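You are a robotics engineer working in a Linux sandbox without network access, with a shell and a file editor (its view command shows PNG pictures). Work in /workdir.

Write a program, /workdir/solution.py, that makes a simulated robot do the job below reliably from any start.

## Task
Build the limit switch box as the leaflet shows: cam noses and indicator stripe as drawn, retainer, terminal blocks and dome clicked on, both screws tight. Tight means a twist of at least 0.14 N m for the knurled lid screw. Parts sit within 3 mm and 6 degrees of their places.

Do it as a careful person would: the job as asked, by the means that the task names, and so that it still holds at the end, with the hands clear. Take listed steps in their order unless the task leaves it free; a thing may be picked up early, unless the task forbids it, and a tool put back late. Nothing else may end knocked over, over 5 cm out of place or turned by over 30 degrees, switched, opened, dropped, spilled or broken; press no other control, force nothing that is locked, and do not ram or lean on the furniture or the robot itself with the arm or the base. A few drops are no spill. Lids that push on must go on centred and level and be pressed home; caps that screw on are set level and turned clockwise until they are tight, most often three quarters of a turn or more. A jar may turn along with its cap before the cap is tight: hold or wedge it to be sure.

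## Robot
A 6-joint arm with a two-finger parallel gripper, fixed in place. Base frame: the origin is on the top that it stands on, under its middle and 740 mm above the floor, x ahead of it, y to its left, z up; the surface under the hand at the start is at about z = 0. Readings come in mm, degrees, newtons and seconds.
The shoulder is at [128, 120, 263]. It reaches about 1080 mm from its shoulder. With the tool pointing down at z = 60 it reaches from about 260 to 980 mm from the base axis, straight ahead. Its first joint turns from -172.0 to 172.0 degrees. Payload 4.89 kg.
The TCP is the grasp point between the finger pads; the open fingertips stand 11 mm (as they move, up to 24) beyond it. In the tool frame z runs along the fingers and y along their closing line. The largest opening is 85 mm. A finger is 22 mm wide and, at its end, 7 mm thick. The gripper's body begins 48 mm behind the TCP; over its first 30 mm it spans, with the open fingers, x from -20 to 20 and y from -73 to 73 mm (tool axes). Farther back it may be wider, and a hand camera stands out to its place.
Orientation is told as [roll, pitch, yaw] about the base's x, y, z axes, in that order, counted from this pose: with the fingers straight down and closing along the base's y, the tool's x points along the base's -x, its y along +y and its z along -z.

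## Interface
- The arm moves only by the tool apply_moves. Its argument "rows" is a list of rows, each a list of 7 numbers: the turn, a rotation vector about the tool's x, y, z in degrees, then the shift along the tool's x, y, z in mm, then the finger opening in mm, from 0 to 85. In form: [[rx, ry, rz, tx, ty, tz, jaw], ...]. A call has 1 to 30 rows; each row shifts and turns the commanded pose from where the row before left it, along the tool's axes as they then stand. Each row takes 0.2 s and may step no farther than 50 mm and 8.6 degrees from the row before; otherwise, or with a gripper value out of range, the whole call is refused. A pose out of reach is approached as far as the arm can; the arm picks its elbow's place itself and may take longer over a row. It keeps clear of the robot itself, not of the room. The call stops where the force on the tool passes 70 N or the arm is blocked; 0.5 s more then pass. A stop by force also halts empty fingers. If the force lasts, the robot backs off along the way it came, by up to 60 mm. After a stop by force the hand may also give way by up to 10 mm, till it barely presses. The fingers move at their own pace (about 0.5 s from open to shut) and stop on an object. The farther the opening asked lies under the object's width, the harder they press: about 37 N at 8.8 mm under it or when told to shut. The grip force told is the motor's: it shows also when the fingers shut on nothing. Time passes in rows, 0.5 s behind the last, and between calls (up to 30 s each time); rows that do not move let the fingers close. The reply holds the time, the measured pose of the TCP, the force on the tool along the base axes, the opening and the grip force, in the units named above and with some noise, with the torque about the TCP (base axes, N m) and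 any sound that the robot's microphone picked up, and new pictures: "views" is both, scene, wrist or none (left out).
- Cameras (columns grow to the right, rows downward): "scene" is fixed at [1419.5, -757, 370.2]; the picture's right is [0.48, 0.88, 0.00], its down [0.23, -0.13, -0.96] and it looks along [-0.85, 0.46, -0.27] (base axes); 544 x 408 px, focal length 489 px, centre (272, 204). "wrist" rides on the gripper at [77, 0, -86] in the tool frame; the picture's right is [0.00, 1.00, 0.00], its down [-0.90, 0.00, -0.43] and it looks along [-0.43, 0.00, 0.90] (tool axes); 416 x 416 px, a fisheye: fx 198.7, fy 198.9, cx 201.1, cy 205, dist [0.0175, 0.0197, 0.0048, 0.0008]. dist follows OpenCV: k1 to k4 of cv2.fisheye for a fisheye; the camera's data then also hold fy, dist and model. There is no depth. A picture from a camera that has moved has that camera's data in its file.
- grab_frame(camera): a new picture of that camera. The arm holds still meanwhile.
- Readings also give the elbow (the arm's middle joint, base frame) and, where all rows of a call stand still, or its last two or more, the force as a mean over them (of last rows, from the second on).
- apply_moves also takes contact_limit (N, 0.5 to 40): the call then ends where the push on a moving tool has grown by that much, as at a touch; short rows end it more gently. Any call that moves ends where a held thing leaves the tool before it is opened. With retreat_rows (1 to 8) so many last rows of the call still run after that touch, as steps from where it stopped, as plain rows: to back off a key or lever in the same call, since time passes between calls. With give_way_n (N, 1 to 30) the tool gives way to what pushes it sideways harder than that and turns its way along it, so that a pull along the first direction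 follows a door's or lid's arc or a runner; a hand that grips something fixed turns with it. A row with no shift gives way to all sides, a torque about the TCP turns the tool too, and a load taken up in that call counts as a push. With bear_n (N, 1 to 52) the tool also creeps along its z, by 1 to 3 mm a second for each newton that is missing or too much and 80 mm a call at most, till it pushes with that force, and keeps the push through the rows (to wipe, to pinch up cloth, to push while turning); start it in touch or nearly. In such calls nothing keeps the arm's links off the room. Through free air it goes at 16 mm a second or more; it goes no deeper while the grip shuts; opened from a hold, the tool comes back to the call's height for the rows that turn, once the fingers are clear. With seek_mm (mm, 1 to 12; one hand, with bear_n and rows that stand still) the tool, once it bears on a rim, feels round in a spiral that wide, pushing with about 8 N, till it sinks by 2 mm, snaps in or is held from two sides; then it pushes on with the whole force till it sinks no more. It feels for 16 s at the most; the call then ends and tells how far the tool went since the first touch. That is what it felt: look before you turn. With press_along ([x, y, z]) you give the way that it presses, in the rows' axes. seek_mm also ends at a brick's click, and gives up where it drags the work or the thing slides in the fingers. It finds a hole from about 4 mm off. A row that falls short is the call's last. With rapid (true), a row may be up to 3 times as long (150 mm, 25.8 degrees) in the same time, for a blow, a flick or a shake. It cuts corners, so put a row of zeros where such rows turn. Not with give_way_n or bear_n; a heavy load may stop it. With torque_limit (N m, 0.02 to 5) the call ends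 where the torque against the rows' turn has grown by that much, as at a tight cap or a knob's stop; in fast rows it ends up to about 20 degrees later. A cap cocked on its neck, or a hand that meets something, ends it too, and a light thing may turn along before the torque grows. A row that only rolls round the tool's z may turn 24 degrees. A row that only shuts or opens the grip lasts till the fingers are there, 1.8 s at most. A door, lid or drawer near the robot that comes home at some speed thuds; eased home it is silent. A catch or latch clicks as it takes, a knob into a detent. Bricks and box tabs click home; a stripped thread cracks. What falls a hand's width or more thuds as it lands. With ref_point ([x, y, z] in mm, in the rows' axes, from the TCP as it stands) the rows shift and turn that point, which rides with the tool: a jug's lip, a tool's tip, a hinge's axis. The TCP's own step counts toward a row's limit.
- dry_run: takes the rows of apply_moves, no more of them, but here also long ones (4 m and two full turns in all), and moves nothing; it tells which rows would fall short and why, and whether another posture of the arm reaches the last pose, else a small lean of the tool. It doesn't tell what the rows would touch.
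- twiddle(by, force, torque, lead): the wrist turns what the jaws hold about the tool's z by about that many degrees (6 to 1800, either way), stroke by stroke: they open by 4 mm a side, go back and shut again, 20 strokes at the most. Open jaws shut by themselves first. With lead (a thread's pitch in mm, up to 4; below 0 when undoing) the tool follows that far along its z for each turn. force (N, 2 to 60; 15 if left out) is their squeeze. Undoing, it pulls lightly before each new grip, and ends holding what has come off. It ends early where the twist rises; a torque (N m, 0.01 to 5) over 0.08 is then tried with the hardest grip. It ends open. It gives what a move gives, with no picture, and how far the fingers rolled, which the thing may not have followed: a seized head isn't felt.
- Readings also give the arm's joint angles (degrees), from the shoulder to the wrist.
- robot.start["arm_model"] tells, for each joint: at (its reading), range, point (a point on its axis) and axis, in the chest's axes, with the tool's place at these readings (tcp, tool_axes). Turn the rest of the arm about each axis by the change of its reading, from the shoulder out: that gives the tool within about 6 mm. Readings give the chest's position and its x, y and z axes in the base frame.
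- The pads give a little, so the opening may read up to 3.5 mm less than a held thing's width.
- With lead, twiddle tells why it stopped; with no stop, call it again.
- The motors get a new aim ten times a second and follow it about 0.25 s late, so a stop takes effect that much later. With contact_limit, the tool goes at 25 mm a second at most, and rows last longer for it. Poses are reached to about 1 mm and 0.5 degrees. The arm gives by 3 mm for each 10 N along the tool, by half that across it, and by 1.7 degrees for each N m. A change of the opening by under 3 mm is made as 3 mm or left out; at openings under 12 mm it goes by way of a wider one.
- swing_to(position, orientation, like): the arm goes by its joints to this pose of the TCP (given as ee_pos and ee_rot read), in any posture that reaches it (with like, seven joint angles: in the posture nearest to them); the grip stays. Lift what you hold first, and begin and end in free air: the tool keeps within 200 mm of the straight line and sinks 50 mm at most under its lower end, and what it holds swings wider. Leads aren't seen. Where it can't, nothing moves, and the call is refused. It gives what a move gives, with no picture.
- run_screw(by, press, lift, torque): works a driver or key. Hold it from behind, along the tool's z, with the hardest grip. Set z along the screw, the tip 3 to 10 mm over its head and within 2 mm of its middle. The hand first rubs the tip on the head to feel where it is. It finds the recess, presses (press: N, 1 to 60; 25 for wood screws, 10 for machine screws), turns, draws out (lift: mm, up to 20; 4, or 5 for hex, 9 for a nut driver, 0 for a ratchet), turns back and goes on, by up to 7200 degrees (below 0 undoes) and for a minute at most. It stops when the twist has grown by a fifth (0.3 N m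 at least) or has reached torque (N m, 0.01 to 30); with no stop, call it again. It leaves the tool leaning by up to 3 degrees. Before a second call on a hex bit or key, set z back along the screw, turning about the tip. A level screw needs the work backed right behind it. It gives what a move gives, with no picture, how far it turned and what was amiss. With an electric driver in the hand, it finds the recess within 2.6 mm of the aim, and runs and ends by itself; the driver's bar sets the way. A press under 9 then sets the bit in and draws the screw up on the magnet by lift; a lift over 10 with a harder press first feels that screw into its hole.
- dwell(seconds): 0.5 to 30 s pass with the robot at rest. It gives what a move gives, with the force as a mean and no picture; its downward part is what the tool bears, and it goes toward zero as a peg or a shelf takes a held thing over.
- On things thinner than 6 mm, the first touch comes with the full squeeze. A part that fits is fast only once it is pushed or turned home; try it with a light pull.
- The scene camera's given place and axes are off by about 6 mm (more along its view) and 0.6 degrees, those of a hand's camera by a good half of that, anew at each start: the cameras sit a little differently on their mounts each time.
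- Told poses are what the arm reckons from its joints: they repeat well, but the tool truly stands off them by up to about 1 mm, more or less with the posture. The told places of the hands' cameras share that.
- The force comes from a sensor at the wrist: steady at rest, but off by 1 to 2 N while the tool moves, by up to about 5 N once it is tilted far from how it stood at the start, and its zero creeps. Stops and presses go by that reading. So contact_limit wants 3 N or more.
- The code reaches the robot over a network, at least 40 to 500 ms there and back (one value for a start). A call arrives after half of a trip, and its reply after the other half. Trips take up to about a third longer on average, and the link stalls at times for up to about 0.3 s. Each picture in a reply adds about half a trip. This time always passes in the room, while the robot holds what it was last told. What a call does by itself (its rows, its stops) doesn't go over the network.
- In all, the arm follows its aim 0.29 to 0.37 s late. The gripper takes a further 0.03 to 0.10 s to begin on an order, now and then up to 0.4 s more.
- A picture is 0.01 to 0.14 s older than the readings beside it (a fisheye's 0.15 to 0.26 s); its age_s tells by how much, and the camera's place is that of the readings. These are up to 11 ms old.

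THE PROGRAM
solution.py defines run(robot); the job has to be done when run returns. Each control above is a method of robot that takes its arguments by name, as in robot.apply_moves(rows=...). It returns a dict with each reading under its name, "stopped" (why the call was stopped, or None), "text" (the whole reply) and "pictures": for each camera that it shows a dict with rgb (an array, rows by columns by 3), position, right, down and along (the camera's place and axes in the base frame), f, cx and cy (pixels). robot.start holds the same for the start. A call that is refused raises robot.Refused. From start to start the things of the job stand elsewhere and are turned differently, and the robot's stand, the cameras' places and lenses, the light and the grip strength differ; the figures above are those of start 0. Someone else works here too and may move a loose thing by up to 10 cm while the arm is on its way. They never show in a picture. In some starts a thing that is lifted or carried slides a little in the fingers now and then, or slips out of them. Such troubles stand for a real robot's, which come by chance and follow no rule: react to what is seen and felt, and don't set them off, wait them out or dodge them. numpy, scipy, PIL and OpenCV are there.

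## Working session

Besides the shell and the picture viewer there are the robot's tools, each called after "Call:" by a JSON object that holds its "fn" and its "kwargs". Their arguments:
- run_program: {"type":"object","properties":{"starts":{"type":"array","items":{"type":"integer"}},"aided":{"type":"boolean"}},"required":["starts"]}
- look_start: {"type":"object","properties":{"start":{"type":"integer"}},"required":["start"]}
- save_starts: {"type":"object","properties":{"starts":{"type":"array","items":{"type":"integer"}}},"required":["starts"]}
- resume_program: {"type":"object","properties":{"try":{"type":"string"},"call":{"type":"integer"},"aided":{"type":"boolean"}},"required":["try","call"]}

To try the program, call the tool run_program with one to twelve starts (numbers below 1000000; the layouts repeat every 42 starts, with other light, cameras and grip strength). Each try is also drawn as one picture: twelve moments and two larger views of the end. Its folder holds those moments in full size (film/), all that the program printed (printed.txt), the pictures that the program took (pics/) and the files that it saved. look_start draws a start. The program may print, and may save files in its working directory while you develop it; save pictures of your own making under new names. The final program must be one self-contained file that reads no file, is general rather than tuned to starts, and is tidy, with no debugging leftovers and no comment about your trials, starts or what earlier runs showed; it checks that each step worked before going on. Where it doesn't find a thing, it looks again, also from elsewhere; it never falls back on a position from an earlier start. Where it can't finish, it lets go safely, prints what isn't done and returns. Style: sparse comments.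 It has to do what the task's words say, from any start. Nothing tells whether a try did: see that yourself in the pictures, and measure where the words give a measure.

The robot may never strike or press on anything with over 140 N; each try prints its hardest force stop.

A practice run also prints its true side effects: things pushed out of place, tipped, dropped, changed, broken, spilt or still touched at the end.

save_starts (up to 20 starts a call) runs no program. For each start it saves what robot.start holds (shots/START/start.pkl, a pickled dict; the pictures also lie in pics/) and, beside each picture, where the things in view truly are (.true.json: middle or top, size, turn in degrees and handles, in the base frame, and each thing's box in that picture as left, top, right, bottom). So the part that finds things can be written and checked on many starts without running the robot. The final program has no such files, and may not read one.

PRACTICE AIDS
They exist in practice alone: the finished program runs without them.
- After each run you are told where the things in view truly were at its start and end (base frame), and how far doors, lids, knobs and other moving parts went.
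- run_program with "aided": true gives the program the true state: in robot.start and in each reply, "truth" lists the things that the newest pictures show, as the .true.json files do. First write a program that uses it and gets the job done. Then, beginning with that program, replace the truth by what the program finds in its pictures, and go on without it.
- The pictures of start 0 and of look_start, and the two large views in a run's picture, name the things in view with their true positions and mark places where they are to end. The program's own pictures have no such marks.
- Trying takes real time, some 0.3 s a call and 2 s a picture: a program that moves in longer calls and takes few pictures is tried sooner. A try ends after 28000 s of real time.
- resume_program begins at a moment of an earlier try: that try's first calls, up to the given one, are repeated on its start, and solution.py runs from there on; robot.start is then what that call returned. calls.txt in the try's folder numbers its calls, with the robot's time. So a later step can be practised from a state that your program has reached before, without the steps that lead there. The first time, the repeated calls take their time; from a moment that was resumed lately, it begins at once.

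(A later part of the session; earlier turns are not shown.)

```bash
cd /workdir; cat src/10_geometry.py src/12_parts.py src/13_kinds.py src/15_hand.py
```

```text
"""Builds the limit switch box: finds every part with the hand camera, fits it and checks the result."""
import contextlib
import dataclasses
import functools
import itertools

import cv2
import numpy as np
from scipy.spatial.transform import Rotation

EX, EY, EZ = np.eye(3)


# ---------------------------------------------------------------- geometry

def unit(v):
    v = np.asarray(v, float)
    return v / np.maximum(np.linalg.norm(v, axis=-1, keepdims=True), 1e-9)


def wrap(angle, period=360.0):
    return (angle + period / 2) % period - period / 2


def frame(position=(0, 0, 0), turn=(0, 0, 0)):
    """A 4x4 pose from a position and a rotation vector in degrees."""
    pose = np.eye(4)
    pose[:3, :3] = Rotation.from_rotvec(np.array(turn, float), degrees=True).as_matrix()
    pose[:3, 3] = position
    return pose


def flat(x=0.0, y=0.0, z=0.0, yaw=0.0):
    return frame((x, y, z), (0, 0, yaw))


def spin(axis, angle):
    return frame(turn=np.asarray(axis) * angle)


def inv(pose):
    out = np.eye(4)
    out[:3, :3] = pose[:3, :3].T
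    out[:3, 3] = -pose[:3, :3].T @ pose[:3, 3]
    return out


def carry(pose, points):
    return np.asarray(points, float) @ pose[:3, :3].T + pose[:3, 3]


def turn_of(pose):
    return Rotation.from_matrix(pose[:3, :3]).as_rotvec(degrees=True)


def yaw_of(pose):
    return np.degrees(np.arctan2(pose[1, 0] - pose[0, 1], pose[0, 0] + pose[1, 1]))


def tilt_of(pose):
    return np.degrees(np.arccos(np.clip(pose[2, 2], -1, 1)))


def apart(a, b):
    """Distance and angle between two poses."""
    return np.linalg.norm(a[:3, 3] - b[:3, 3]), np.linalg.norm(turn_of(inv(a) @ b))


def placed(pose, position):
    out = pose.copy()
    out[:3, 3] = position
    return out


def raised(pose, height):
    return flat(z=height) @ pose


def circle(radius, x=0.0, y=0.0, n=32):
    a = np.arange(n) * 2 * np.pi / n
    return np.c_[x + radius * np.cos(a), y + radius * np.sin(a)]


def hull(*outlines):
    points = np.vstack(outlines).astype(np.float32)
    return cv2.convexHull(points)[:, 0].astype(float)


def rect(length, width, corner=0.0, x=0.0, y=0.0):
    signs = np.array([[1, 1], [-1, 1], [-1, -1], [1, -1]])
    centres = signs * [length / 2 - corner, width / 2 - corner] + [x, y]
    return hull(*(circle(corner, *c, n=16) for c in centres)) if corner else centres


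class Shape:
    """A rigid thing as convex prisms, with sample points on the edges that a camera can see."""

    def __init__(self, spacing=1.5):
        self.spacing = spacing
        self.solids, self.corners, self.rows = [], [], []
        self._skin = None

    def _add(self, point, along, face_a, face_b, smooth, weight, pose):
        rotate = pose[:3, :3].T
        n = len(point)
        self.rows.append(np.c_[carry(pose, point), along @ rotate, face_a @ rotate, face_b @ rotate,
                               np.broadcast_to(smooth, n), np.full(n, weight)])

    def ring(self, outline, z, facing=1, hole=False, weight=1.0, pose=np.eye(4)):
        """The rim of a face at this height; a hole or a marking shows only from the face's side."""
        sides = np.roll(outline, -1, 0) - outline
        run = np.r_[0, np.cumsum(np.linalg.norm(sides, axis=1))]
        n = max(12, 4 * round(run[-1] / self.spacing / 4))
        at = (np.arange(n) + 0.5) * run[-1] / n
        i = np.searchsorted(run, at) - 1
        along = np.c_[unit(sides)[i], np.zeros(n)]
        point = np.c_[outline[i], np.full(n, z)] + along * (at - run[i])[:, None]
        cap = np.tile(EZ * facing, (n, 1))
        self._add(point, along, cap, cap if hole else np.cross(along, EZ), 0, weight, pose)
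        return self

    def prism(self, outline, low, high, weight=1.0, rims=(1, 1), pose=np.eye(4)):
        sides = unit(np.roll(outline, -1, 0) - outline)
        outward = np.c_[sides[:, 1], -sides[:, 0], np.zeros(len(sides))]
        normals = np.r_[outward, [EZ, -EZ]] @ pose[:3, :3].T
        offsets = np.r_[(outward[:, :2] * outline).sum(1), high, -low] + normals @ pose[:3, 3]
        self.solids.append((normals, offsets))
        self.corners.append(carry(pose, [(*p, z) for z in (low, high) for p in outline]))
        if weight:
            for z, facing, share in zip((low, high), (-1, 1), rims):
                if share:
                    self.ring(outline, z, facing, weight=weight * share, pose=pose)
            n = max(1, round((high - low) / self.spacing) - 1)
            before = np.roll(outward, 1, 0)
            for z in np.linspace(low, high, n + 2)[1:-1]:
                self._add(np.c_[outline, np.full(len(outline), z)], np.tile(EZ, (len(outline), 1)),
                          before, outward, (before * outward).sum(1) > 0.7, weight, pose)
        return self

    def edges(self, pose, eye, screens=()):
        """Visible edge samples in the shape's frame: points, directions, weights, and which are outline."""
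        if len(self.rows) > 1:
            self.rows = [np.vstack(self.rows)]
        rows = self.rows[0]
        local_eye = carry(inv(pose), eye)
        sight = local_eye - rows[:, :3]
        a, b = (rows[:, 6:9] * sight).sum(1) > 0, (rows[:, 9:12] * sight).sum(1) > 0
        keep = np.where(rows[:, 12] > 0, a != b, a | b)
        rows, outline = rows[keep], (a != b)[keep]
        start = rows[:, :3] + 0.15 * (rows[:, 6:9] + rows[:, 9:12])
        clear = ~self.hides(start, local_eye)
        for other, where in screens:
            clear &= ~other.hides(carry(inv(where) @ pose, start), carry(inv(where), eye))
        rows = rows[clear]
        return rows[:, :3], rows[:, 3:6], rows[:, 13], outline[clear]

    def hides(self, points, eye):
        hidden = np.zeros(len(points), bool)
        for normals, offsets in self.solids:
            start = points @ normals.T - offsets
            slope = normals @ eye - offsets - start
            at = -start / np.where(np.abs(slope) < 1e-9, 1e-9, slope)
            enter = np.where(slope < 0, at, 0).max(1, initial=0)
            hidden |= enter < np.where(slope >= 0, at, 1).min(1, initial=1)
        return hidden

    def gap(self, points):
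        """Roughly how far each point stands outside the shape."""
        return np.min([(points @ normals.T - offsets).max(1) for normals, offsets in self.solids], axis=0)

    @property
    def skin(self):
        """Points about 4 mm apart on the sides of the prisms."""
        if self._skin is None:
            walls = []
            for corners in self.corners:
                low, high = np.split(corners, 2)
                steps = np.linalg.norm(np.roll(low, -1, 0) - low, axis=1)
                if steps.max() > 4:
                    low = np.vstack([np.linspace(a, b, int(step / 4) + 1, endpoint=False)
                                     for a, b, step in zip(low, np.roll(low, -1, 0), steps)])
                rise = high[0] - low[0]
                walls += [low + rise * share for share in np.linspace(0, 1, int(np.linalg.norm(rise) / 4) + 2)]
            self._skin = np.vstack(walls)
        return self._skin

    @property
    def points(self):
        return np.vstack(self.corners)

    @property
    def middle(self):
        points = self.points
        return (points.min(0) + points.max(0)) / 2


# ---------------------------------------------------------------- the kit
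# Box frame: x runs from the switch posts to the terminal rail, the cable glands face -y.
# A part's frame has its origin under its middle, with z up as it is fitted.

def housing_shape():
    shape = Shape(2.0).ring(rect(130.2, 88.1, 10.3), 34.4, hole=True).ring(rect(117.7, 75.5, 4), 38.4, hole=True)
    for side in (1, -1):
        shape.prism(rect(120, 2.6, y=side * 39.4), 9, 38.1, 0).prism(rect(2.6, 78, x=side * 60.5), 9, 38.1, 0)
        shape.prism(rect(112, 3, y=side * 42.3), 9, 34.1, 0).prism(rect(3, 70, x=side * 63.3), 9, 34.1, 0)
        shape.prism(hull(circle(7.45, side * 72), rect(1, 14.9, x=side * 64)), 9, 34.1, 0)
        shape.ring(circle(7.45, side * 72), 34.1, hole=True, weight=0.7).ring(circle(3, side * 72), 34.1, hole=True)
        shape.prism(circle(2, -40, side * 11, 16), 35, 68, rims=(0, 1))
    shape.prism(rect(18, 34, 1, x=-40), 20, 35, rims=(0, 1))
    shape.prism(circle(11.7), 20, 28.3, rims=(0, 1)).ring(circle(8.35), 28.3, hole=True)
    shape.prism(rect(27.5, 65.7, x=38), 23, 25, rims=(0, 1))
    for x, y in itertools.product((86, -86), (44, -44)):
        shape.prism(circle(8.5, x, y, 8), 9, 15, 0)
    return shape.prism(rect(122, 80), 9, 20, 0).prism(rect(90, 8, y=-46), 12, 30, 0)


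FIXTURE_PLATE = Shape().prism(rect(196, 112, 3), 0, 9, 0)


def stand_shape(loaded):
    shape = Shape(2.0).prism(rect(150, 39.4, 4.5, x=50), 0, 28)
    if loaded:
        shape.prism(rect(10, 10), 28, 58, rims=(0, 1)).prism(circle(4.5), 58, 97, rims=(0, 1))
    return shape.ring(circle(3.1, 50), 28, hole=True).ring(circle(3.1, 100), 28, hole=True)


def bush_shape():
    shape = Shape(1.0).prism(circle(10.7), 11, 18).prism(circle(7.6), 0, 11, rims=(1, 0))
    return shape.ring(circle(5.2), 18, hole=True).ring(circle(5.2), 0, -1, hole=True)


def shaft_shape():
    shape = Shape(1.5).prism(rect(10, 10), 24, 54, rims=(0, 1)).prism(circle(4.5), 54, 81, rims=(0, 1))
    return shape.prism(rect(6, 6), 81, 93, rims=(0, 1)).prism(circle(4.5), 0, 24, rims=(0, 0))


def cam_shape():
    shape = Shape(1.0).prism(hull(circle(11.4), circle(4, 12.8, n=16)), 0, 9)
    return shape.ring(rect(10.4, 10.4), 9, hole=True).ring(rect(10.4, 10.4), 0, -1, hole=True)


def spacer_shape():
    return Shape(1.0).prism(circle(10.5), 0, 9).ring(circle(7.6), 9, hole=True).ring(circle(7.6), 0, -1, hole=True)


def plate_shape(width, height, faces=(1, -1)):
    shape = Shape(1.0).prism(rect(width, 33.9, 2.2), 0, height)
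    for side, facing in itertools.product((1, -1), faces):
        shape.ring(circle(2.2, 0, side * 11), height * (facing > 0), facing, hole=True)
    return shape


def switch_shape():
    shape = plate_shape(17.7, 10).prism(circle(2.5, 19, 6, 16), 2.5, 7.5)
    for y in (-9, 0, 9):
        shape.prism(rect(7, 1, x=-12.4, y=y), 3, 7, 0.3)
    return shape


def block_shape():
    shape = Shape(1.0).prism(rect(24, 15, 0.8), 0, 22).ring(rect(24.1, 15.1), 7)
    shape.ring(rect(6.4, 6.4), 0, -1, hole=True)
    for side in (1, -1):
        shape.ring(rect(6, 6), 12, hole=True, weight=1.5, pose=frame((0, 0, 13), (0, side * 90, 0)))
    return shape.ring(circle(2.5, 6), 22, hole=True).ring(circle(2.5, -6), 22, hole=True)


def lid_shape():
    shape = Shape(2.0).prism(rect(130.1, 88.1, 10.3), 0, 45).ring(circle(5), 59, hole=True)
    shape.prism(circle(23.9), 45, 55, 0.4, rims=(0, 1)).prism(circle(17.3), 55, 59, 0.5, rims=(0, 1))
    for side in (1, -1):
        shape.prism(hull(circle(7.45, side * 72), rect(1, 14.9, x=side * 64)), 0, 45)
        shape.ring(circle(3.3, side * 72), 45, hole=True)
    return shape


def screw_shape():
    shape = Shape(1.0).prism(circle(8.6), 55, 67).prism(circle(2.5, n=16), 13, 55, rims=(0, 0))
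    return shape.prism(circle(2.45, n=16), 0.4, 13, rims=(2.5, 0)).ring(circle(2.55, n=16), 13.6, -1, weight=1.5)


def drum_shape():
    return Shape(1.0).prism(circle(15), 0, 16).ring(rect(28, 5), 16, hole=True).ring(rect(6.5, 6.5), 0, -1, hole=True)


def dome_shape():
    return Shape(1.0).prism(circle(20.6), 0, 25).ring(circle(17.8), 25, hole=True, weight=0.3)


def retainer_shape():
    shape = Shape(1.0).prism(rect(14, 33.9, 1.5), 0, 11)
    return shape.ring(circle(2.2, 0, 11), 0, -1, hole=True).ring(circle(2.2, 0, -11), 0, -1, hole=True)


# The leaflet's origin is the middle of its lower edge; it faces -y.
BOARD = frame((0, 0, 2), (60, 0, 0))
BOARD_SIZE = np.array([420.0, 305.0])
LEAFLET = Shape(8.0).prism(rect(*BOARD_SIZE, y=152.5), -5, 0, pose=BOARD).prism(rect(420, 185, y=97.5), 0, 3)


def leaflet_bulk():
    """The leaflet in small pieces, so that heights and silhouettes follow it closely."""
    shape = Shape().prism(rect(330, 50, y=170), 0, 70, 0)
    for x in np.linspace(-157.5, 157.5, 4):
        shape.prism(rect(105, 190, x=x, y=95), 0, 4, 0)
        for y in np.arange(12.7, 305, 25.4):
            shape.prism(rect(105, 25.4, x=x, y=y), -6, 0, 0, pose=BOARD)
    return shape


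LEAFLET_BULK = leaflet_bulk()


UPRIGHT, UPSIDE_DOWN, ON_SIDE, ON_END = (0, 0, 0), (180, 0, 0), (90, 0, 0), (0, 90, 0)


@dataclasses.dataclass(eq=False)
class Kind:
    """A sort of part."""
    name: str
    shape: Shape
    period: float           # the turn about its axis that maps it onto itself; 0 if it is round
    held: tuple             # the heights between which the pads can hold it
    colour: tuple           # its tones less those of the table
    rests: tuple            # the turns in which it can lie
    pinched: str = ""       # the axes along which the fingers may close; none are named if its sides are round
    lowest: float = 1.5     # how far down the fingertips may go when it is upright
    squeeze: float = 85.0   # how far under its width the fingers are told to close

    @property
    def core(self):
        return np.linspace(*self.held, 12)[:, None] * EZ

    def mismatch(self, colour):
        spread = np.array([0.16, 0.05, 0.07]) + 0.13 * np.abs(self.colour)
        return np.linalg.norm((colour - np.array(self.colour)) / spread)

    def resting(self, turn):
        """The poses, with the middle over the origin, in which it may lie with this turn."""
        pose = frame(turn=turn)
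        pose[:3, 3] = -np.r_[carry(pose, self.shape.middle)[:2], carry(pose, self.shape.points)[:, 2].min()]
        period = self.period if abs(pose[2, 2]) > 0.99 else 360
        step = 6 if np.ptp(carry(pose, self.shape.points)[:, :2], axis=0).max() > 50 else 10
        return [flat(yaw=yaw) @ pose for yaw in np.arange(0, period or 1, step)]


STEEL = (0.15, -0.14, -0.25)
BUSH = Kind("bush", bush_shape(), 0, (11, 18), (-0.14, -0.29, -0.84), (UPRIGHT, UPSIDE_DOWN, (74, 0, 0)))
SHAFT = Kind("shaft", shaft_shape(), 180, (58, 81), STEEL, (ON_SIDE,), lowest=58)
RED_CAM = Kind("red cam", cam_shape(), 360, (0, 9), (-0.3, -0.85, -0.98), (UPRIGHT, ON_SIDE), "yz")
GREEN_CAM = Kind("green cam", cam_shape(), 360, (0, 9), (-0.34, 0.44, -0.04), (UPRIGHT, ON_SIDE), "yz")
SPACER = Kind("spacer", spacer_shape(), 0, (0, 9), (-0.71, -0.1, -0.16), (UPRIGHT, ON_SIDE))
SWITCH = Kind("microswitch", switch_shape(), 360, (0, 10), (-0.52, -0.18, -0.3),
              (UPRIGHT, UPSIDE_DOWN, ON_SIDE, (-90, 0, 0)), "yz")
INSULATOR = Kind("insulator", plate_shape(18, 8), 180, (0, 8), (0.5, -0.18, -0.34), (UPRIGHT, ON_SIDE, ON_END), "xyz")
RETAINER = Kind("retainer", retainer_shape(), 180, (0, 11), (0.06, -0.56, -0.98),
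                (UPRIGHT, UPSIDE_DOWN, ON_SIDE, ON_END), "xyz")
BLUE_BLOCK, YELLOW_BLOCK, GREY_BLOCK = (
    Kind(f"{name} terminal block", block_shape(), 180, (6, 20), colour, (ON_SIDE, UPRIGHT, ON_END, UPSIDE_DOWN), "xyz")
    for name, colour in (("blue", (-0.12, 0.14, 0.5)), ("yellow", (0.16, -0.23, -1.02)),
                         ("grey", (0.03, -0.14, -0.24))))
LID = Kind("lid", lid_shape(), 180, (46, 55), (0.45, -0.16, -0.3), (UPRIGHT,), lowest=47)
SCREW = Kind("lid screw", screw_shape(), 0, (55, 67), STEEL, ((83.3, 0, 0), (93, 0, 0), (74, 0, 0)), lowest=53)
DRUM = Kind("indicator drum", drum_shape(), 180, (0, 16), (0.07, -0.23, -1.04), (UPRIGHT, UPSIDE_DOWN, ON_SIDE))
DOME = Kind("dome", dome_shape(), 0, (6, 25), (0.33, -0.12, -0.24), (UPRIGHT, ON_SIDE), squeeze=5)
SMALL_KINDS = (BUSH, SHAFT, RED_CAM, GREEN_CAM, SPACER, SWITCH, INSULATOR, RETAINER, BLUE_BLOCK, YELLOW_BLOCK,
               GREY_BLOCK, SCREW, DRUM, DOME)
HOUSING, STAND, LOADED_STAND = housing_shape(), stand_shape(False), stand_shape(True)
SHAFT_IN_STAND = flat(z=4)


@dataclasses.dataclass(eq=False)
class Step:
    """One part of the leaflet's plan; places are in the box frame."""
    kind: Kind
    seat: np.ndarray
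    entry: float             # how far over its seat it first meets something
    tips: float              # the fingertips' height on the part
    hands: tuple = (0, 180)  # the yaws of the hand for which there is room at the seat
    forced: float = 0.0      # the last stretch, which takes pressing or turning
    clicks: bool = False
    push: float = 8.0        # how hard it can be pushed without sliding in the fingers


ANY_HAND = tuple(range(0, 360, 30))
STEPS = [
    Step(BUSH, flat(z=18), 12, 11.5, forced=8, push=18),
    Step(SHAFT, flat(z=11.5), 25, 58, ANY_HAND),
    Step(RED_CAM, flat(z=36, yaw=180), 69, 1.5),
    Step(SPACER, flat(z=45), 60, 1.5),
    Step(GREEN_CAM, flat(z=54, yaw=-90), 51, 1.5, (90, 270)),
    Step(SWITCH, flat(-40, 0, 35), 33, 1.5),
    Step(INSULATOR, flat(-40, 0, 45), 23, 1.5),
    Step(SWITCH, flat(-40, 0, 53), 15, 1.5),
    Step(RETAINER, flat(-40, 0, 63), 5, 1.5, (0, 90, 180, 270), 3, True, 18),
    Step(BLUE_BLOCK, flat(38, 0, 25), 5, 9, (0, 180), 3, True, 18),
    Step(YELLOW_BLOCK, flat(38, -22, 25), 5, 14.5, (90, 270), 3, True, 18),
    Step(GREY_BLOCK, flat(38, 22, 25), 5, 14.5, (90, 270), 3, True, 18),
    Step(LID, flat(z=34), 32, 47, ANY_HAND),
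    Step(SCREW, flat(-72, 0, 25), 55, 59.5, ANY_HAND, 5),
    Step(SCREW, flat(72, 0, 25), 55, 59.5, ANY_HAND, 5),
    Step(DRUM, flat(z=93.3), 12, 3, ANY_HAND),
    Step(DOME, flat(z=89), 23, 10, ANY_HAND, 3, True),
]


# ---------------------------------------------------------------- the hand

DOWN = spin(EY, 180)
SIDEWAYS = np.array([[0, 0, 1, 0], [1, 0, 0, 0], [0, 1, 0, 0], [0, 0, 0, 1]], float)
CAMERA = frame((77, 0, -86), (0, -25.5, 0)) @ flat(yaw=90)
PAD_HALF_WIDTH, PAD_LENGTH = 11.0, 38.0


def finger_tip(opening):
    """How far the fingertips stand beyond the TCP."""
    return np.sqrt(57.15 ** 2 - (opening / 2 - 5.5) ** 2) - 32.7


def hand_shape(opening):
    return rounded_hand(round(opening * 2) / 2)


@functools.cache
def rounded_hand(opening):
    """Fingers, links and palm in the tool frame; outlines are in y and z."""
    y, tip = opening / 2, finger_tip(opening)
    knuckle = 66 + opening * 0.05
    pieces = [(11.0, [(y, tip), (y + 7, tip), (y + 7, tip - 38), (y, tip - 38)]),
              (8.0, [(y + 7, tip - 6), (y + 13.5, tip - 8), (y + 13.5, tip - 40), (y + 7, tip - 40)]),
              (14.0, [(y + 2, tip - 38), (y + 14, tip - 38), (y + 31, tip - 45), (knuckle, -72),
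                      (knuckle - 6, -88), (y + 2, tip - 50)]),
              (20.0, [(y + 1, tip - 38), (y + 13, tip - 38), (y + 13, tip - 50), (20, -85), (5, -85),
                      (y + 1, tip - 50)])]
    shape = Shape()
    for (half, outline), side in itertools.product(pieces, (1, -1)):
        shape.prism(hull(np.array(outline) * [side, 1]), -half, half, weight=0, pose=SIDEWAYS)
    palm = hull([(-25, -48), (25, -48), (43, -78), (-43, -78), (38, -100), (-38, -100)])
    return shape.prism(palm, -15, 15, weight=0, pose=SIDEWAYS)


@functools.cache
def hand_points(opening):
    """Points on the whole hand with its camera, sparser away from the fingertips."""
    body = Shape().prism(circle(44), -170, -78, 0).prism(rect(24, 42, x=-48), -112, -70, 0)
    body.prism(rect(66, 36, x=69), -150, -80, 0)
    points = np.vstack([hand_shape(opening).skin, body.skin])
    near = points[:, 2] > -15
    _, sparse = np.unique(np.round(points[~near] / 9), axis=0, return_index=True)
    return np.vstack([points[near], points[~near][sparse], hand_shape(opening).points, body.points])
```

```bash
cd /workdir; cat src/20_vision.py src/25_reach.py src/30_arm.py
```

```text
# ---------------------------------------------------------------- pictures

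def sample(image, pixels):
    """The image's values at pixel places, zero outside it."""
    places = pixels.reshape(-1, 2).astype(np.float32)
    width = min(len(places), 4096)
    grid = np.resize(places, (-(-len(places) // width), width, 2))
    values = cv2.remap(image, grid, None, cv2.INTER_LINEAR).reshape(-1, *image.shape[2:])
    return values[:len(places)].reshape(pixels.shape[:-1] + image.shape[2:])


def widened(image, cells):
    return cv2.dilate(image, cv2.getStructuringElement(cv2.MORPH_ELLIPSE, (2 * cells + 1,) * 2))


class View:
    """A fisheye picture, the hand's pose when it was taken, and the camera's true seat on its mount."""

    def __init__(self, picture, tool, opening, mount):
        self.rgb = picture["rgb"].astype(np.float32)
        self.smooth = cv2.GaussianBlur(self.rgb, (0, 0), 0.7)
        self.focal = np.array([picture["f"], picture["fy"]])
        self.centre = np.array([picture["cx"], picture["cy"]])
        self.dist = np.r_[1, picture["dist"]][::-1]
        self.tool, self.opening, self.mount = tool, opening, mount

    @property
    def pose(self):
        return self.tool @ CAMERA @ self.mount

    @property
    def eye(self):
        return self.pose[:3, 3]

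    def pixels(self, local):
        radius = np.maximum(np.hypot(local[..., 0], local[..., 1]), 1e-6)
        angle = np.arctan2(radius, local[..., 2])
        scale = np.minimum(angle * np.polyval(self.dist, angle * angle), 3) / radius
        return self.centre + self.focal * local[..., :2] * scale[..., None]

    def project(self, points):
        return self.pixels(carry(inv(self.pose), points))

    def inside(self, pixels, margin=5):
        height, width = self.rgb.shape[:2]
        return ((pixels > margin).all(-1) & (pixels < [width - margin, height - margin]).all(-1)
                & (np.linalg.norm(pixels - self.centre, axis=-1) < 1.11 * self.focal[0] - margin))

    def silhouette(self, shape, pose, margin=0):
        mask = np.zeros(self.rgb.shape[:2], np.uint8)
        for corners in shape.corners:
            low, high = np.split(corners, 2)
            points = np.vstack([corners, (low + high) / 2, (corners + np.roll(corners, 1, 0)) / 2])
            local = carry(inv(self.pose) @ pose, points)
            if local[:, 2].max() > 0:
                local[:, 2] = np.maximum(local[:, 2], 1)
                cv2.fillConvexPoly(mask, np.round(hull(self.pixels(local))).astype(np.int32), 1)
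        return widened(mask, margin) > 0

    def ball(self, centre, radius):
        mask = np.zeros(self.rgb.shape[:2], np.uint8)
        local = carry(inv(self.pose), centre)
        size = self.focal[0] * np.arcsin(min(1, radius / np.linalg.norm(local)))
        return cv2.circle(mask, np.round(self.pixels(local)).astype(int).tolist(), int(size), 1, -1)

    def would_show(self, tool, points):
        """Which points a picture with the hand at this other pose would show."""
        pixels = self.pixels(carry(inv(tool @ CAMERA @ self.mount), points))
        return sample(self.clear.astype(np.float32), pixels) > 0.99

    def clear(self):
        """The pixels that show the room and not the hand."""
        rows, columns = np.indices(self.rgb.shape[:2])
        hand = self.silhouette(hand_shape(self.opening), self.tool, 9)
        return self.inside(np.dstack([columns, rows]), 3) & ~hand & (rows < self.centre[1] + 110)

    def tensor(self):
        gx, gy = (cv2.Sobel(self.smooth, cv2.CV_32F, *d, scale=0.125) for d in ((1, 0), (0, 1)))
        xx, yy, xy = (gx * gx).sum(2), (gy * gy).sum(2), (gx * gy).sum(2)
        return np.dstack([xx - yy, 2 * xy]) / (np.sqrt((xx + yy) * (xx + yy + 15 ** 2)) + 4)[..., None]

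    def contour(self, shape, pose, screens=(), behind_hand=True):
        """The model's visible edges: world points, pixels, pixel normals and weights."""
        if behind_hand:
            screens = [*screens, (hand_shape(self.opening), self.tool)]
        local, along, weight, outline = shape.edges(pose, self.eye, screens)
        points = carry(pose, local)
        pixels = self.project(points)
        step = self.project(carry(pose, local + along)) - pixels
        normals = unit(step) @ np.array([[0.0, 1.0], [-1.0, 0.0]])
        size = np.linalg.norm(step, axis=1)
        keep = self.inside(pixels) & (size > 40 / np.linalg.norm(points - self.eye, axis=1))
        # A crease that nearly coincides with an outline can't be told from it.
        inner, outer = np.flatnonzero(keep & ~outline), np.flatnonzero(keep & outline)
        if len(inner) and len(outer):
            delta = pixels[outer][None] - pixels[inner][:, None]
            across = np.abs((delta * normals[inner][:, None]).sum(2))
            near = (across < 2.5) & ((delta ** 2).sum(2) < 9 + (shape.spacing * size[inner, None] / 2) ** 2)
            keep[inner[(near & (np.abs(normals[inner] @ normals[outer].T) > 0.9)).any(1)]] = False
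        return points[keep], pixels[keep], normals[keep], weight[keep]

    def seek(self, pixels, normals, reach):
        """Offsets along the normals to the likeliest picture edges, and how plain those edges are."""
        steps = np.arange(-reach - 1, reach + 1.01, 0.5)
        line = pixels[:, None] + normals[:, None] * steps[:, None]
        side = normals[:, None, ::-1] * [1, -1]
        colours = sample(self.smooth, np.stack([line - side, line, line + side])).mean(0)
        slope = np.linalg.norm(colours[:, 2:] - colours[:, :-2], axis=2)
        mid = slope[:, 1:-1]
        peak = (mid >= slope[:, :-2]) & (mid > slope[:, 2:])
        rank = peak * np.sqrt(mid) * np.exp(-(steps[2:-2] / reach) ** 2)
        i, row = rank.argmax(1), np.arange(len(pixels))
        a, b, c = slope[row, i], slope[row, i + 1], slope[row, i + 2]
        offset = steps[i + 2] + 0.25 * (a - c) / np.minimum(a - 2 * b + c, -1e-6)
        found = peak[row, i]
        return np.where(found, offset, 0), found * b ** 2 / (b ** 2 + 15 ** 2)

    def flow(self, points, normals, pivot):
        """How pixels move along their normals as the points shift (mm) or turn (degrees) about the pivot."""
        base = self.project(points)
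        shift = np.stack([((self.project(points + 0.01 * e) - base) * normals).sum(1) for e in np.eye(3)], 1) * 100
        return np.c_[shift, np.radians(np.cross(points - pivot, shift))]

    def agreement(self, pixels, normals):
        """How strongly the picture changes across these normals, less how it changes along them."""
        field = sample(self.tensor, pixels)
        return (field[..., 0] * (normals[:, 0] ** 2 - normals[:, 1] ** 2)
                + field[..., 1] * 2 * normals[:, 0] * normals[:, 1])


def nudged(pose, step, pivot):
    return frame(pivot + step[:3], step[3:]) @ frame(-pivot) @ pose


def match_score(shape, pose, views, screens=()):
    """The share of the model's visible edges that the pictures show, from 0 to 1."""
    total = count = 0.0
    for view in views:
        _, pixels, normals, weight = view.contour(shape, pose, screens)
        if len(pixels):
            offset, plain = view.seek(pixels, normals, 2)
            aligned = np.clip(view.agreement(pixels + normals * offset[:, None], normals) * 4, 0, 1)
            total += (weight * np.sqrt(plain) * aligned * np.exp(-(offset / 1.1) ** 2)).sum()
            count += weight.sum()
    return total / (count + 5)


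def refine(shape, pose, views, spread, screens=(), reaches=(3, 2, 1.5, 1.5), axes=np.eye(3), prior=None):
    """Pulls the model onto the pictures' edges. spread: the doubt in mm and degrees about the given axes."""
    basis = np.kron(np.eye(2), axes) * spread
    prior = pose if prior is None else prior
    for reach in reaches:
        pivot = carry(pose, shape.middle)
        rows = []
        for view in views:
            points, pixels, normals, weight = view.contour(shape, pose, screens)
            if len(points):
                offset, plain = view.seek(pixels, normals, reach)
                rows.append(np.c_[view.flow(points, normals, pivot) @ basis, offset, weight * plain])
        if not rows:
            break
        gone = np.r_[pivot - carry(prior, shape.middle), turn_of(pose @ inv(prior))]
        step = robust_step(np.vstack(rows), reach, np.linalg.pinv(basis) @ gone)
        pose = nudged(pose, basis @ step, pivot)
    return pose


def robust_step(rows, reach, gone):
    """Solves rows of [slopes, offset, weight] for a step in units of the prior's spread."""
    slopes, offset, weight = rows[:, :-2], rows[:, -2], rows[:, -1]
    step = np.zeros(slopes.shape[1])
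    for _ in range(5):
        trust = weight / (1 + ((offset - slopes @ step) / (0.35 * reach)) ** 2)
        step = np.linalg.solve(slopes.T @ (slopes * trust[:, None]) + np.eye(len(step)),
                               slopes.T @ (trust * offset) - gone)
    return step


def shift_grid(radius, step, a=EX, b=EY):
    line = np.arange(-int(radius / step), int(radius / step) + 1) * step
    grid = np.array([u * a + v * b for u in line for v in line])
    return grid[np.linalg.norm(grid, axis=1) <= radius + 1e-6]


def scan(shape, poses, views, shifts, screens=(), keep=3):
    """The poses, each at its best shift, whose edges agree best with the pictures."""
    found = []
    for pose in poses:
        total, count = np.zeros(len(shifts)), 8.0
        for view in views:
            points, pixels, normals, weight = view.contour(shape, pose, screens)
            some = slice(None, None, 1 + len(points) // 160)
            points, pixels, normals, weight = points[some], pixels[some], normals[some], weight[some]
            if len(points):
                slopes = np.stack([view.project(points + e) - pixels for e in np.eye(3)])
                total += view.agreement(pixels + np.tensordot(shifts, slopes, 1), normals) @ weight
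                count += weight.sum()
        best = total.argmax()
        found.append((total[best] / count, frame(shifts[best]) @ pose))
    return [pose for _, pose in sorted(found, key=lambda item: -item[0])[:keep]]


ON_TABLE, NEAR_TABLE = np.array([3, 3, 0.5, 0, 0, 10]), np.array([3, 3, 1, 0, 0, 10])


def locate(shape, poses, views, radius, screens=(), spread=ON_TABLE, keep=3):
    """The best fit near any of the poses, and its score."""
    step = min(np.linalg.norm(view.eye - poses[0][:3, 3]) for view in views) / 160
    starts = scan(shape, poses, views, shift_grid(radius, max(step, radius / 22)), screens, keep)
    fits = [refine(shape, pose, views, spread, screens) for pose in starts]
    return max(((pose, match_score(shape, pose, views, screens)) for pose in fits), key=lambda fit: fit[1])


def calibrate_roughly(shape, pose, views):
    """Shifts the camera's seat so that the thing stands on the table, and at one place, in all views."""
    guesses = [pose @ flat(z=z, yaw=yaw) for z in (-7, 0, 7) for yaw in (0, 180)]
    fits = [locate(shape, guesses, [view], 18, spread=np.array([3, 3, 4, 0, 0, 5])) for view in views]
    slopes = np.vstack([np.c_[np.eye(3, 2), -view.pose[:3, :3]] for view in views])
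    seen = np.concatenate([fit[:3, 3] for fit, _ in fits])
    trust = np.repeat([score ** 3 for _, score in fits], 3)
    x, y, *shift = np.linalg.lstsq(slopes * trust[:, None], seen * trust, rcond=None)[0]
    views[0].mount[:3, 3] += shift
    return flat(x, y, 0, yaw_of(max(fits, key=lambda fit: fit[1])[0]))


def calibrate(shape, pose, views):
    """Finds the camera's seat on its mount together with the pose of a fixed thing seen from many sides."""
    spread = np.array([3, 3, 0.3, 0.05, 0.05, 3, 4, 4, 4, 0.4, 0.4, 0.4])
    pose, mount = calibrate_roughly(shape, pose, views), views[0].mount
    for reach in (3, 3, 2, 2, 1.5, 1.5):
        pivot, rows = carry(pose, shape.middle), []
        for view in views:
            points, pixels, normals, weight = view.contour(shape, pose)
            offset, plain = view.seek(pixels, normals, reach)
            seat = -view.flow(points, normals, view.eye) @ np.kron(np.eye(2), view.pose[:3, :3])
            rows.append(np.c_[np.c_[view.flow(points, normals, pivot), seat] * spread, offset, weight * plain])
        gone = np.r_[0, 0, pose[2, 3], turn_of(pose @ flat(yaw=-yaw_of(pose)))[:2], 0, mount[:3, 3], turn_of(mount)]
        step = robust_step(np.vstack(rows), reach, gone / spread) * spread
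        pose = nudged(pose, step[:6], pivot)
        mount[:] = mount @ frame(step[6:9], step[9:])
    return pose


# ---------------------------------------------------------------- reach and free space

SHOULDER = np.array([60.0, 0.0, 263.0])
UPPER_ARM, FOREARM, WRIST_SIDE, WRIST_LINK, HAND_LENGTH = 425.0, 392.0, 134.0, 100.0, 242.0
MAST, MAST_BEARING = np.array([-67.0, -170.0]), -107.0
LINK_RADII = np.repeat([60, 50, 56, 39, 41, 41, 42], [2, 10, 5, 12, 5, 4, 4])


def posture(tools):
    """For a stack of tool poses: which are in reach, the first and last joint's angles, and points in the links."""
    pointing = tools[:, :3, 2]
    wrist = tools[:, :3, 3] - HAND_LENGTH * pointing - SHOULDER
    radius = np.hypot(wrist[:, 0], wrist[:, 1])
    first = np.arctan2(wrist[:, 1], wrist[:, 0]) - np.arcsin(np.minimum(WRIST_SIDE / radius, 1))
    ahead = np.c_[np.cos(first), np.sin(first), 0 * first]
    side = np.cross(EZ, ahead)
    link = unit(np.cross(pointing, side))
    bend = wrist - WRIST_LINK * link
    out, up = (bend * ahead).sum(1), bend[:, 2]
    span = np.hypot(out, up)
    cosine = (span ** 2 + UPPER_ARM ** 2 - FOREARM ** 2) / (2 * span * UPPER_ARM)
    rise = np.arctan2(up, out) + np.arccos(np.clip(cosine, -1, 1))
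    elbow = UPPER_ARM * (np.cos(rise)[:, None] * ahead + np.sin(rise)[:, None] * EZ)
    across = tools[:, :3, 0]
    last = np.degrees(np.arctan2((np.cross(across, link) * pointing).sum(1), -(link * across).sum(1)))
    inner = bend - 127 * side
    runs = [(130 * side, 158 * side, 2), (0.1 * elbow + 138 * side, 0.94 * elbow + 138 * side, 10),
            (elbow + 150 * side, elbow + 27 * side, 5), (elbow + 7 * side, inner, 12), (inner - 20 * side, bend, 5),
            (bend - 20 * link, wrist - 20 * link, 4), (wrist - 20 * pointing, wrist + 70 * pointing, 4)]
    links = np.concatenate([np.linspace(a, b, n, axis=1) for a, b, n in runs], axis=1) + SHOULDER
    in_reach = (span < 812) & (span > 157) & (radius > 190) & (np.abs(last) < 168)
    in_reach &= (np.linalg.norm(links[..., :2] - MAST, axis=2) > LINK_RADII + 48).all(1)
    in_reach &= np.degrees(first) > MAST_BEARING
    return in_reach, np.degrees(first), last, links


def pointing_down(position, yaw=0.0, lean=0.0):
    """A tool pose; a positive lean, about the closing line, lifts the camera's side."""
    return flat(*position, yaw) @ spin(EY, lean) @ DOWN


def bearing_of(point):
    return np.degrees(np.arctan2(point[1] - SHOULDER[1], point[0] - SHOULDER[0]))


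def around_base(bearing, radius, z):
    angle = np.radians(bearing)
    return np.array([SHOULDER[0] + radius * np.cos(angle), SHOULDER[1] + radius * np.sin(angle), z])


def sweep(start, goal):
    """Poses, a third of a row apart, that swing round the base and keep the last joint within its range."""
    ends = []
    for tool, _, first, last in zip((start, goal), *posture(np.array([start, goal]))[:3]):
        wrist = tool[:3, 3] - HAND_LENGTH * tool[:3, 2]
        swing = unit(np.cross(tool[:3, 2], EZ)) * tilt_of(tool @ DOWN)
        twist = first - last + wrap(yaw_of(frame(turn=-swing) @ tool @ DOWN) - first + last)
        ends.append([bearing_of(wrist), np.linalg.norm((wrist - SHOULDER)[:2]), tool[2, 3], twist, *swing])

    def between(n):
        values = np.linspace(*ends, n + 1)
        tools = np.tile(np.eye(4), (n + 1, 1, 1))
        turn = Rotation.from_rotvec(values[:, 4:], degrees=True) * Rotation.from_rotvec(values[:, 3:4] * EZ, True)
        tools[:, :3, :3] = turn.as_matrix() @ DOWN[:3, :3]
        tools[:, :3, 3] = around_base(*values[:, :3].T).T + HAND_LENGTH * tools[:, :3, 2] * [1, 1, 0]
        return tools

    rough = between(6)
    rows = 6 * np.max([apart(a, b) for a, b in zip(rough, rough[1:])] / np.array([47, 8.1]))
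    return between(3 * max(1, int(np.ceil(rows))))


def board_gap(leaflet, points):
    """How far the points are from the leaflet's board."""
    local = carry(inv(leaflet @ BOARD), points) - [0, BOARD_SIZE[1] / 2, -2.5]
    return np.linalg.norm(np.maximum(np.abs(local) - [*BOARD_SIZE / 2, 2.5], 0), axis=-1)


ROBOT_BODY = (Shape().prism(rect(280, 356, x=13, y=-41), 68, 100, 0).prism(circle(80, 60), 100, 330, 0)
              .prism(circle(120), 0, 68, 0))


class Room:
    """Heights of all that stands on the table, widened by margins for the fingers, for travel and for the links."""
    CELL, CORNER, SIZE = 2.0, np.array([-400.0, -1250.0]), (1250, 850)
    UNSEEN_HEIGHT = 45.0

    def __init__(self, things, leaflet, bearing):
        self.leaflet, self.hub = leaflet, pointing_down(around_base(bearing, 560, 330), bearing)
        heights = self.paint([(ROBOT_BODY, np.eye(4)), *things])
        self.wide = np.kron(widened(widened(heights, 3)[2::5, 2::5], 4), np.ones((5, 5), np.float32))
        heights = np.maximum(heights, widened(self.paint([(LEAFLET_BULK, leaflet)]), 2))
        self.tight = widened(heights, 1)
        self.roomy = widened(self.tight, 4)

    def paint(self, things):
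        heights = np.zeros(self.SIZE, np.float32)
        pieces = [carry(pose, corners) for shape, pose in things for corners in shape.corners]
        for piece in sorted(pieces, key=lambda corners: corners[:, 2].max()):
            outline = np.round(hull((piece[:, :2] - self.CORNER) / self.CELL) * 16).astype(np.int32)
            cv2.fillConvexPoly(heights, outline, float(piece[:, 2].max() + 2), shift=4)
        return heights

    def height(self, layer, points):
        cells = np.round((points[..., :2] - self.CORNER) / self.CELL).astype(int)
        return layer[np.clip(cells[..., 1], 0, self.SIZE[0] - 1), np.clip(cells[..., 0], 0, self.SIZE[1] - 1)]

    def distances(self, level):
        """A layer that tells how far each place is from anything that reaches this height."""
        return cv2.distanceTransform((self.tight < level).astype(np.uint8), cv2.DIST_L2, 5) * self.CELL

    def clearance(self, tools, points, layer, floor=0.0):
        """How high the lowest of these tool-frame points stays over the things, for each tool pose."""
        world = points @ tools[:, :3, :3].transpose(0, 2, 1) + tools[:, None, :3, 3]
        return (world[..., 2] - np.maximum(self.height(layer, world), floor)).min(1)

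    def arm_fits(self, tools):
        in_reach, _, _, links = posture(tools)
        over = links[..., 2] - self.height(self.wide, links) - LINK_RADII
        return in_reach & (over[:, 5:] > 6).all(1) & (board_gap(self.leaflet, links) > LINK_RADII + 11).all(1)

    def route(self, start, goal, points):
        """Poses that lead up from the start, across and down to the goal; None where there is no free way."""
        lowest = max(start[2, 3], goal[2, 3])
        for height in (lowest, *np.arange(lowest + 15, max(460, lowest + 100), 20)):
            up, down = self.climb(start, height), self.climb(goal, height)
            if up and down:
                corners = up + down[::-1]
                legs = [sweep(a, b) for a, b in zip(corners, corners[1:])]
                tools = np.concatenate(legs)
                if (self.arm_fits(tools[1:]).all()
                        and self.clearance(tools, points, self.roomy, self.UNSEEN_HEIGHT).min() > 8):
                    return [up[0], *(tool for leg in legs for tool in leg[3::3]), goal]
        return None

    def climb(self, tool, height):
        """Straight up as far as the arm reaches, then up and toward the middle of its reach."""
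        straight = np.array([raised(tool, rise) for rise in np.linspace(0, height - tool[2, 3], 12)])
        in_reach = posture(straight)[0]
        if in_reach[1:].all():
            return [straight[-1]]
        inward = around_base(bearing_of(tool[:3, 3]), 560, tool[2, 3]) - tool[:3, 3]
        pulled = np.array([frame(inward * share) @ straight[-1] for share in np.linspace(0.05, 1, 20)])
        fits = self.arm_fits(pulled)
        return [straight[np.argmin(in_reach[1:])], pulled[fits.argmax()]] if fits.any() else None


# ---------------------------------------------------------------- the arm

STILL = [0.0] * 6
TIGHT_TWIST, THREAD_PITCH = 0.21, 0.8


class Arm:
    """Keeps track of the commanded pose and turns poses into rows."""

    def __init__(self, robot):
        self.robot = robot
        self.mount, self.camera_offsets, self.clicked = np.eye(4), [], False
        self.read(robot.start)
        self.aim, self.doubt, self.jaw = self.pose.copy(), 0.3, 85.0

    def read(self, reply):
        self.reply = reply
        self.pose = placed(DOWN, reply["ee_pos"])
        self.pose[:3, :3] = Rotation.from_euler("xyz", reply["ee_rot"], degrees=True).as_matrix() @ DOWN[:3, :3]
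        self.opening, self.stopped = reply["opening"], reply["stopped"] or "out of reach" in reply["text"]
        self.force = np.array(reply.get("mean force", reply["contact_force"]))
        self.clicked |= any(sound in reply["text"].partition("heard:")[2] for sound in ("snap", "click"))
        return reply

    def rows(self, path, speed):
        rows, at = [], self.aim
        for goal in path:
            distance, angle = apart(at, goal)
            turn = turn_of(inv(at) @ goal)
            n = int(np.ceil(max(distance / (0.2 * speed), angle / 8.5) - 1e-4))
            shift = (goal[:3, 3] - at[:3, 3]) / max(n, 1)
            for _ in range(n):
                rows.append([*(turn / n), *(shift @ at[:3, :3])])
                at = placed(at @ frame(turn=turn / n), at[:3, 3] + shift)
        return rows

    def send(self, rows, **options):
        return self.read(self.robot.apply_moves(rows=[[*map(float, row), self.jaw] for row in rows], **options))

    def move(self, *path, speed=248, settle=0, **options):
        """Follows the poses; tells whether it got to the last one."""
        rows = self.rows(path, speed) + [STILL] * settle
        turning = any(apart(self.aim, goal)[1] > 0.5 for goal in path)
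        for first in range(0, len(rows), 30):
            self.send(rows[first:first + 30], **options)
            if self.stopped:
                self.lose_aim(turning)
                return False
        self.aim = path[-1].copy()
        if settle and not options:
            self.learn_aim()
        return True

    def lose_aim(self, turned=True):
        self.aim, self.doubt = placed(self.pose if turned else self.aim, self.pose[:3, 3]), 1.0

    def learn_aim(self):
        """At rest in free air, the measured pose tells where the commanded one lies."""
        distance, angle = apart(self.aim, self.pose)
        if distance > 1.6 or angle > 0.9:
            self.aim, self.doubt = self.pose.copy(), 0.4
        else:
            gain = self.doubt ** 2 / (self.doubt ** 2 + 0.4 ** 2)
            self.aim[:3, 3] += gain * (self.pose[:3, 3] - self.aim[:3, 3])
            self.doubt = max(0.15, self.doubt * np.sqrt(1 - gain))

    def reach(self, *path, speed=248):
        """Like move, but comes to rest at the last pose and corrects what is left over."""
        arrived = self.move(*path, speed=speed, settle=3)
        distance, angle = apart(self.pose, path[-1])
        if arrived and (distance > 1.6 or angle > 0.9):
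            arrived = self.move(path[-1], speed=speed, settle=3)
        return arrived

    def grip(self, opening):
        self.jaw = float(np.clip(opening, 0, 85))
        self.send([STILL] * 3)

    def twiddle(self, angle):
        """Turns what is between the fingers clockwise; tells whether it ended by getting tight."""
        reply = self.read(self.robot.twiddle(by=angle, force=15, torque=TIGHT_TWIST, lead=THREAD_PITCH))
        self.lose_aim()
        self.jaw = self.opening
        return "rose to the torque" in reply["text"]

    def look(self):
        picture = self.robot.grab_frame(camera="wrist")["pictures"]["wrist"]
        told = frame(picture["position"])
        axes = np.column_stack([picture[key] for key in ("right", "down", "along")])
        told[:3, :3] = Rotation.from_matrix(axes).as_matrix()
        # The told camera and tool poses differ by a steady shift; the camera's is the later reading.
        tool = told @ inv(CAMERA)
        self.camera_offsets.append(tool[:3, 3] - self.pose[:3, 3])
        tool[:3, 3] -= np.median(self.camera_offsets[-25:], axis=0)
        return View(picture, tool, self.opening, self.mount)
```

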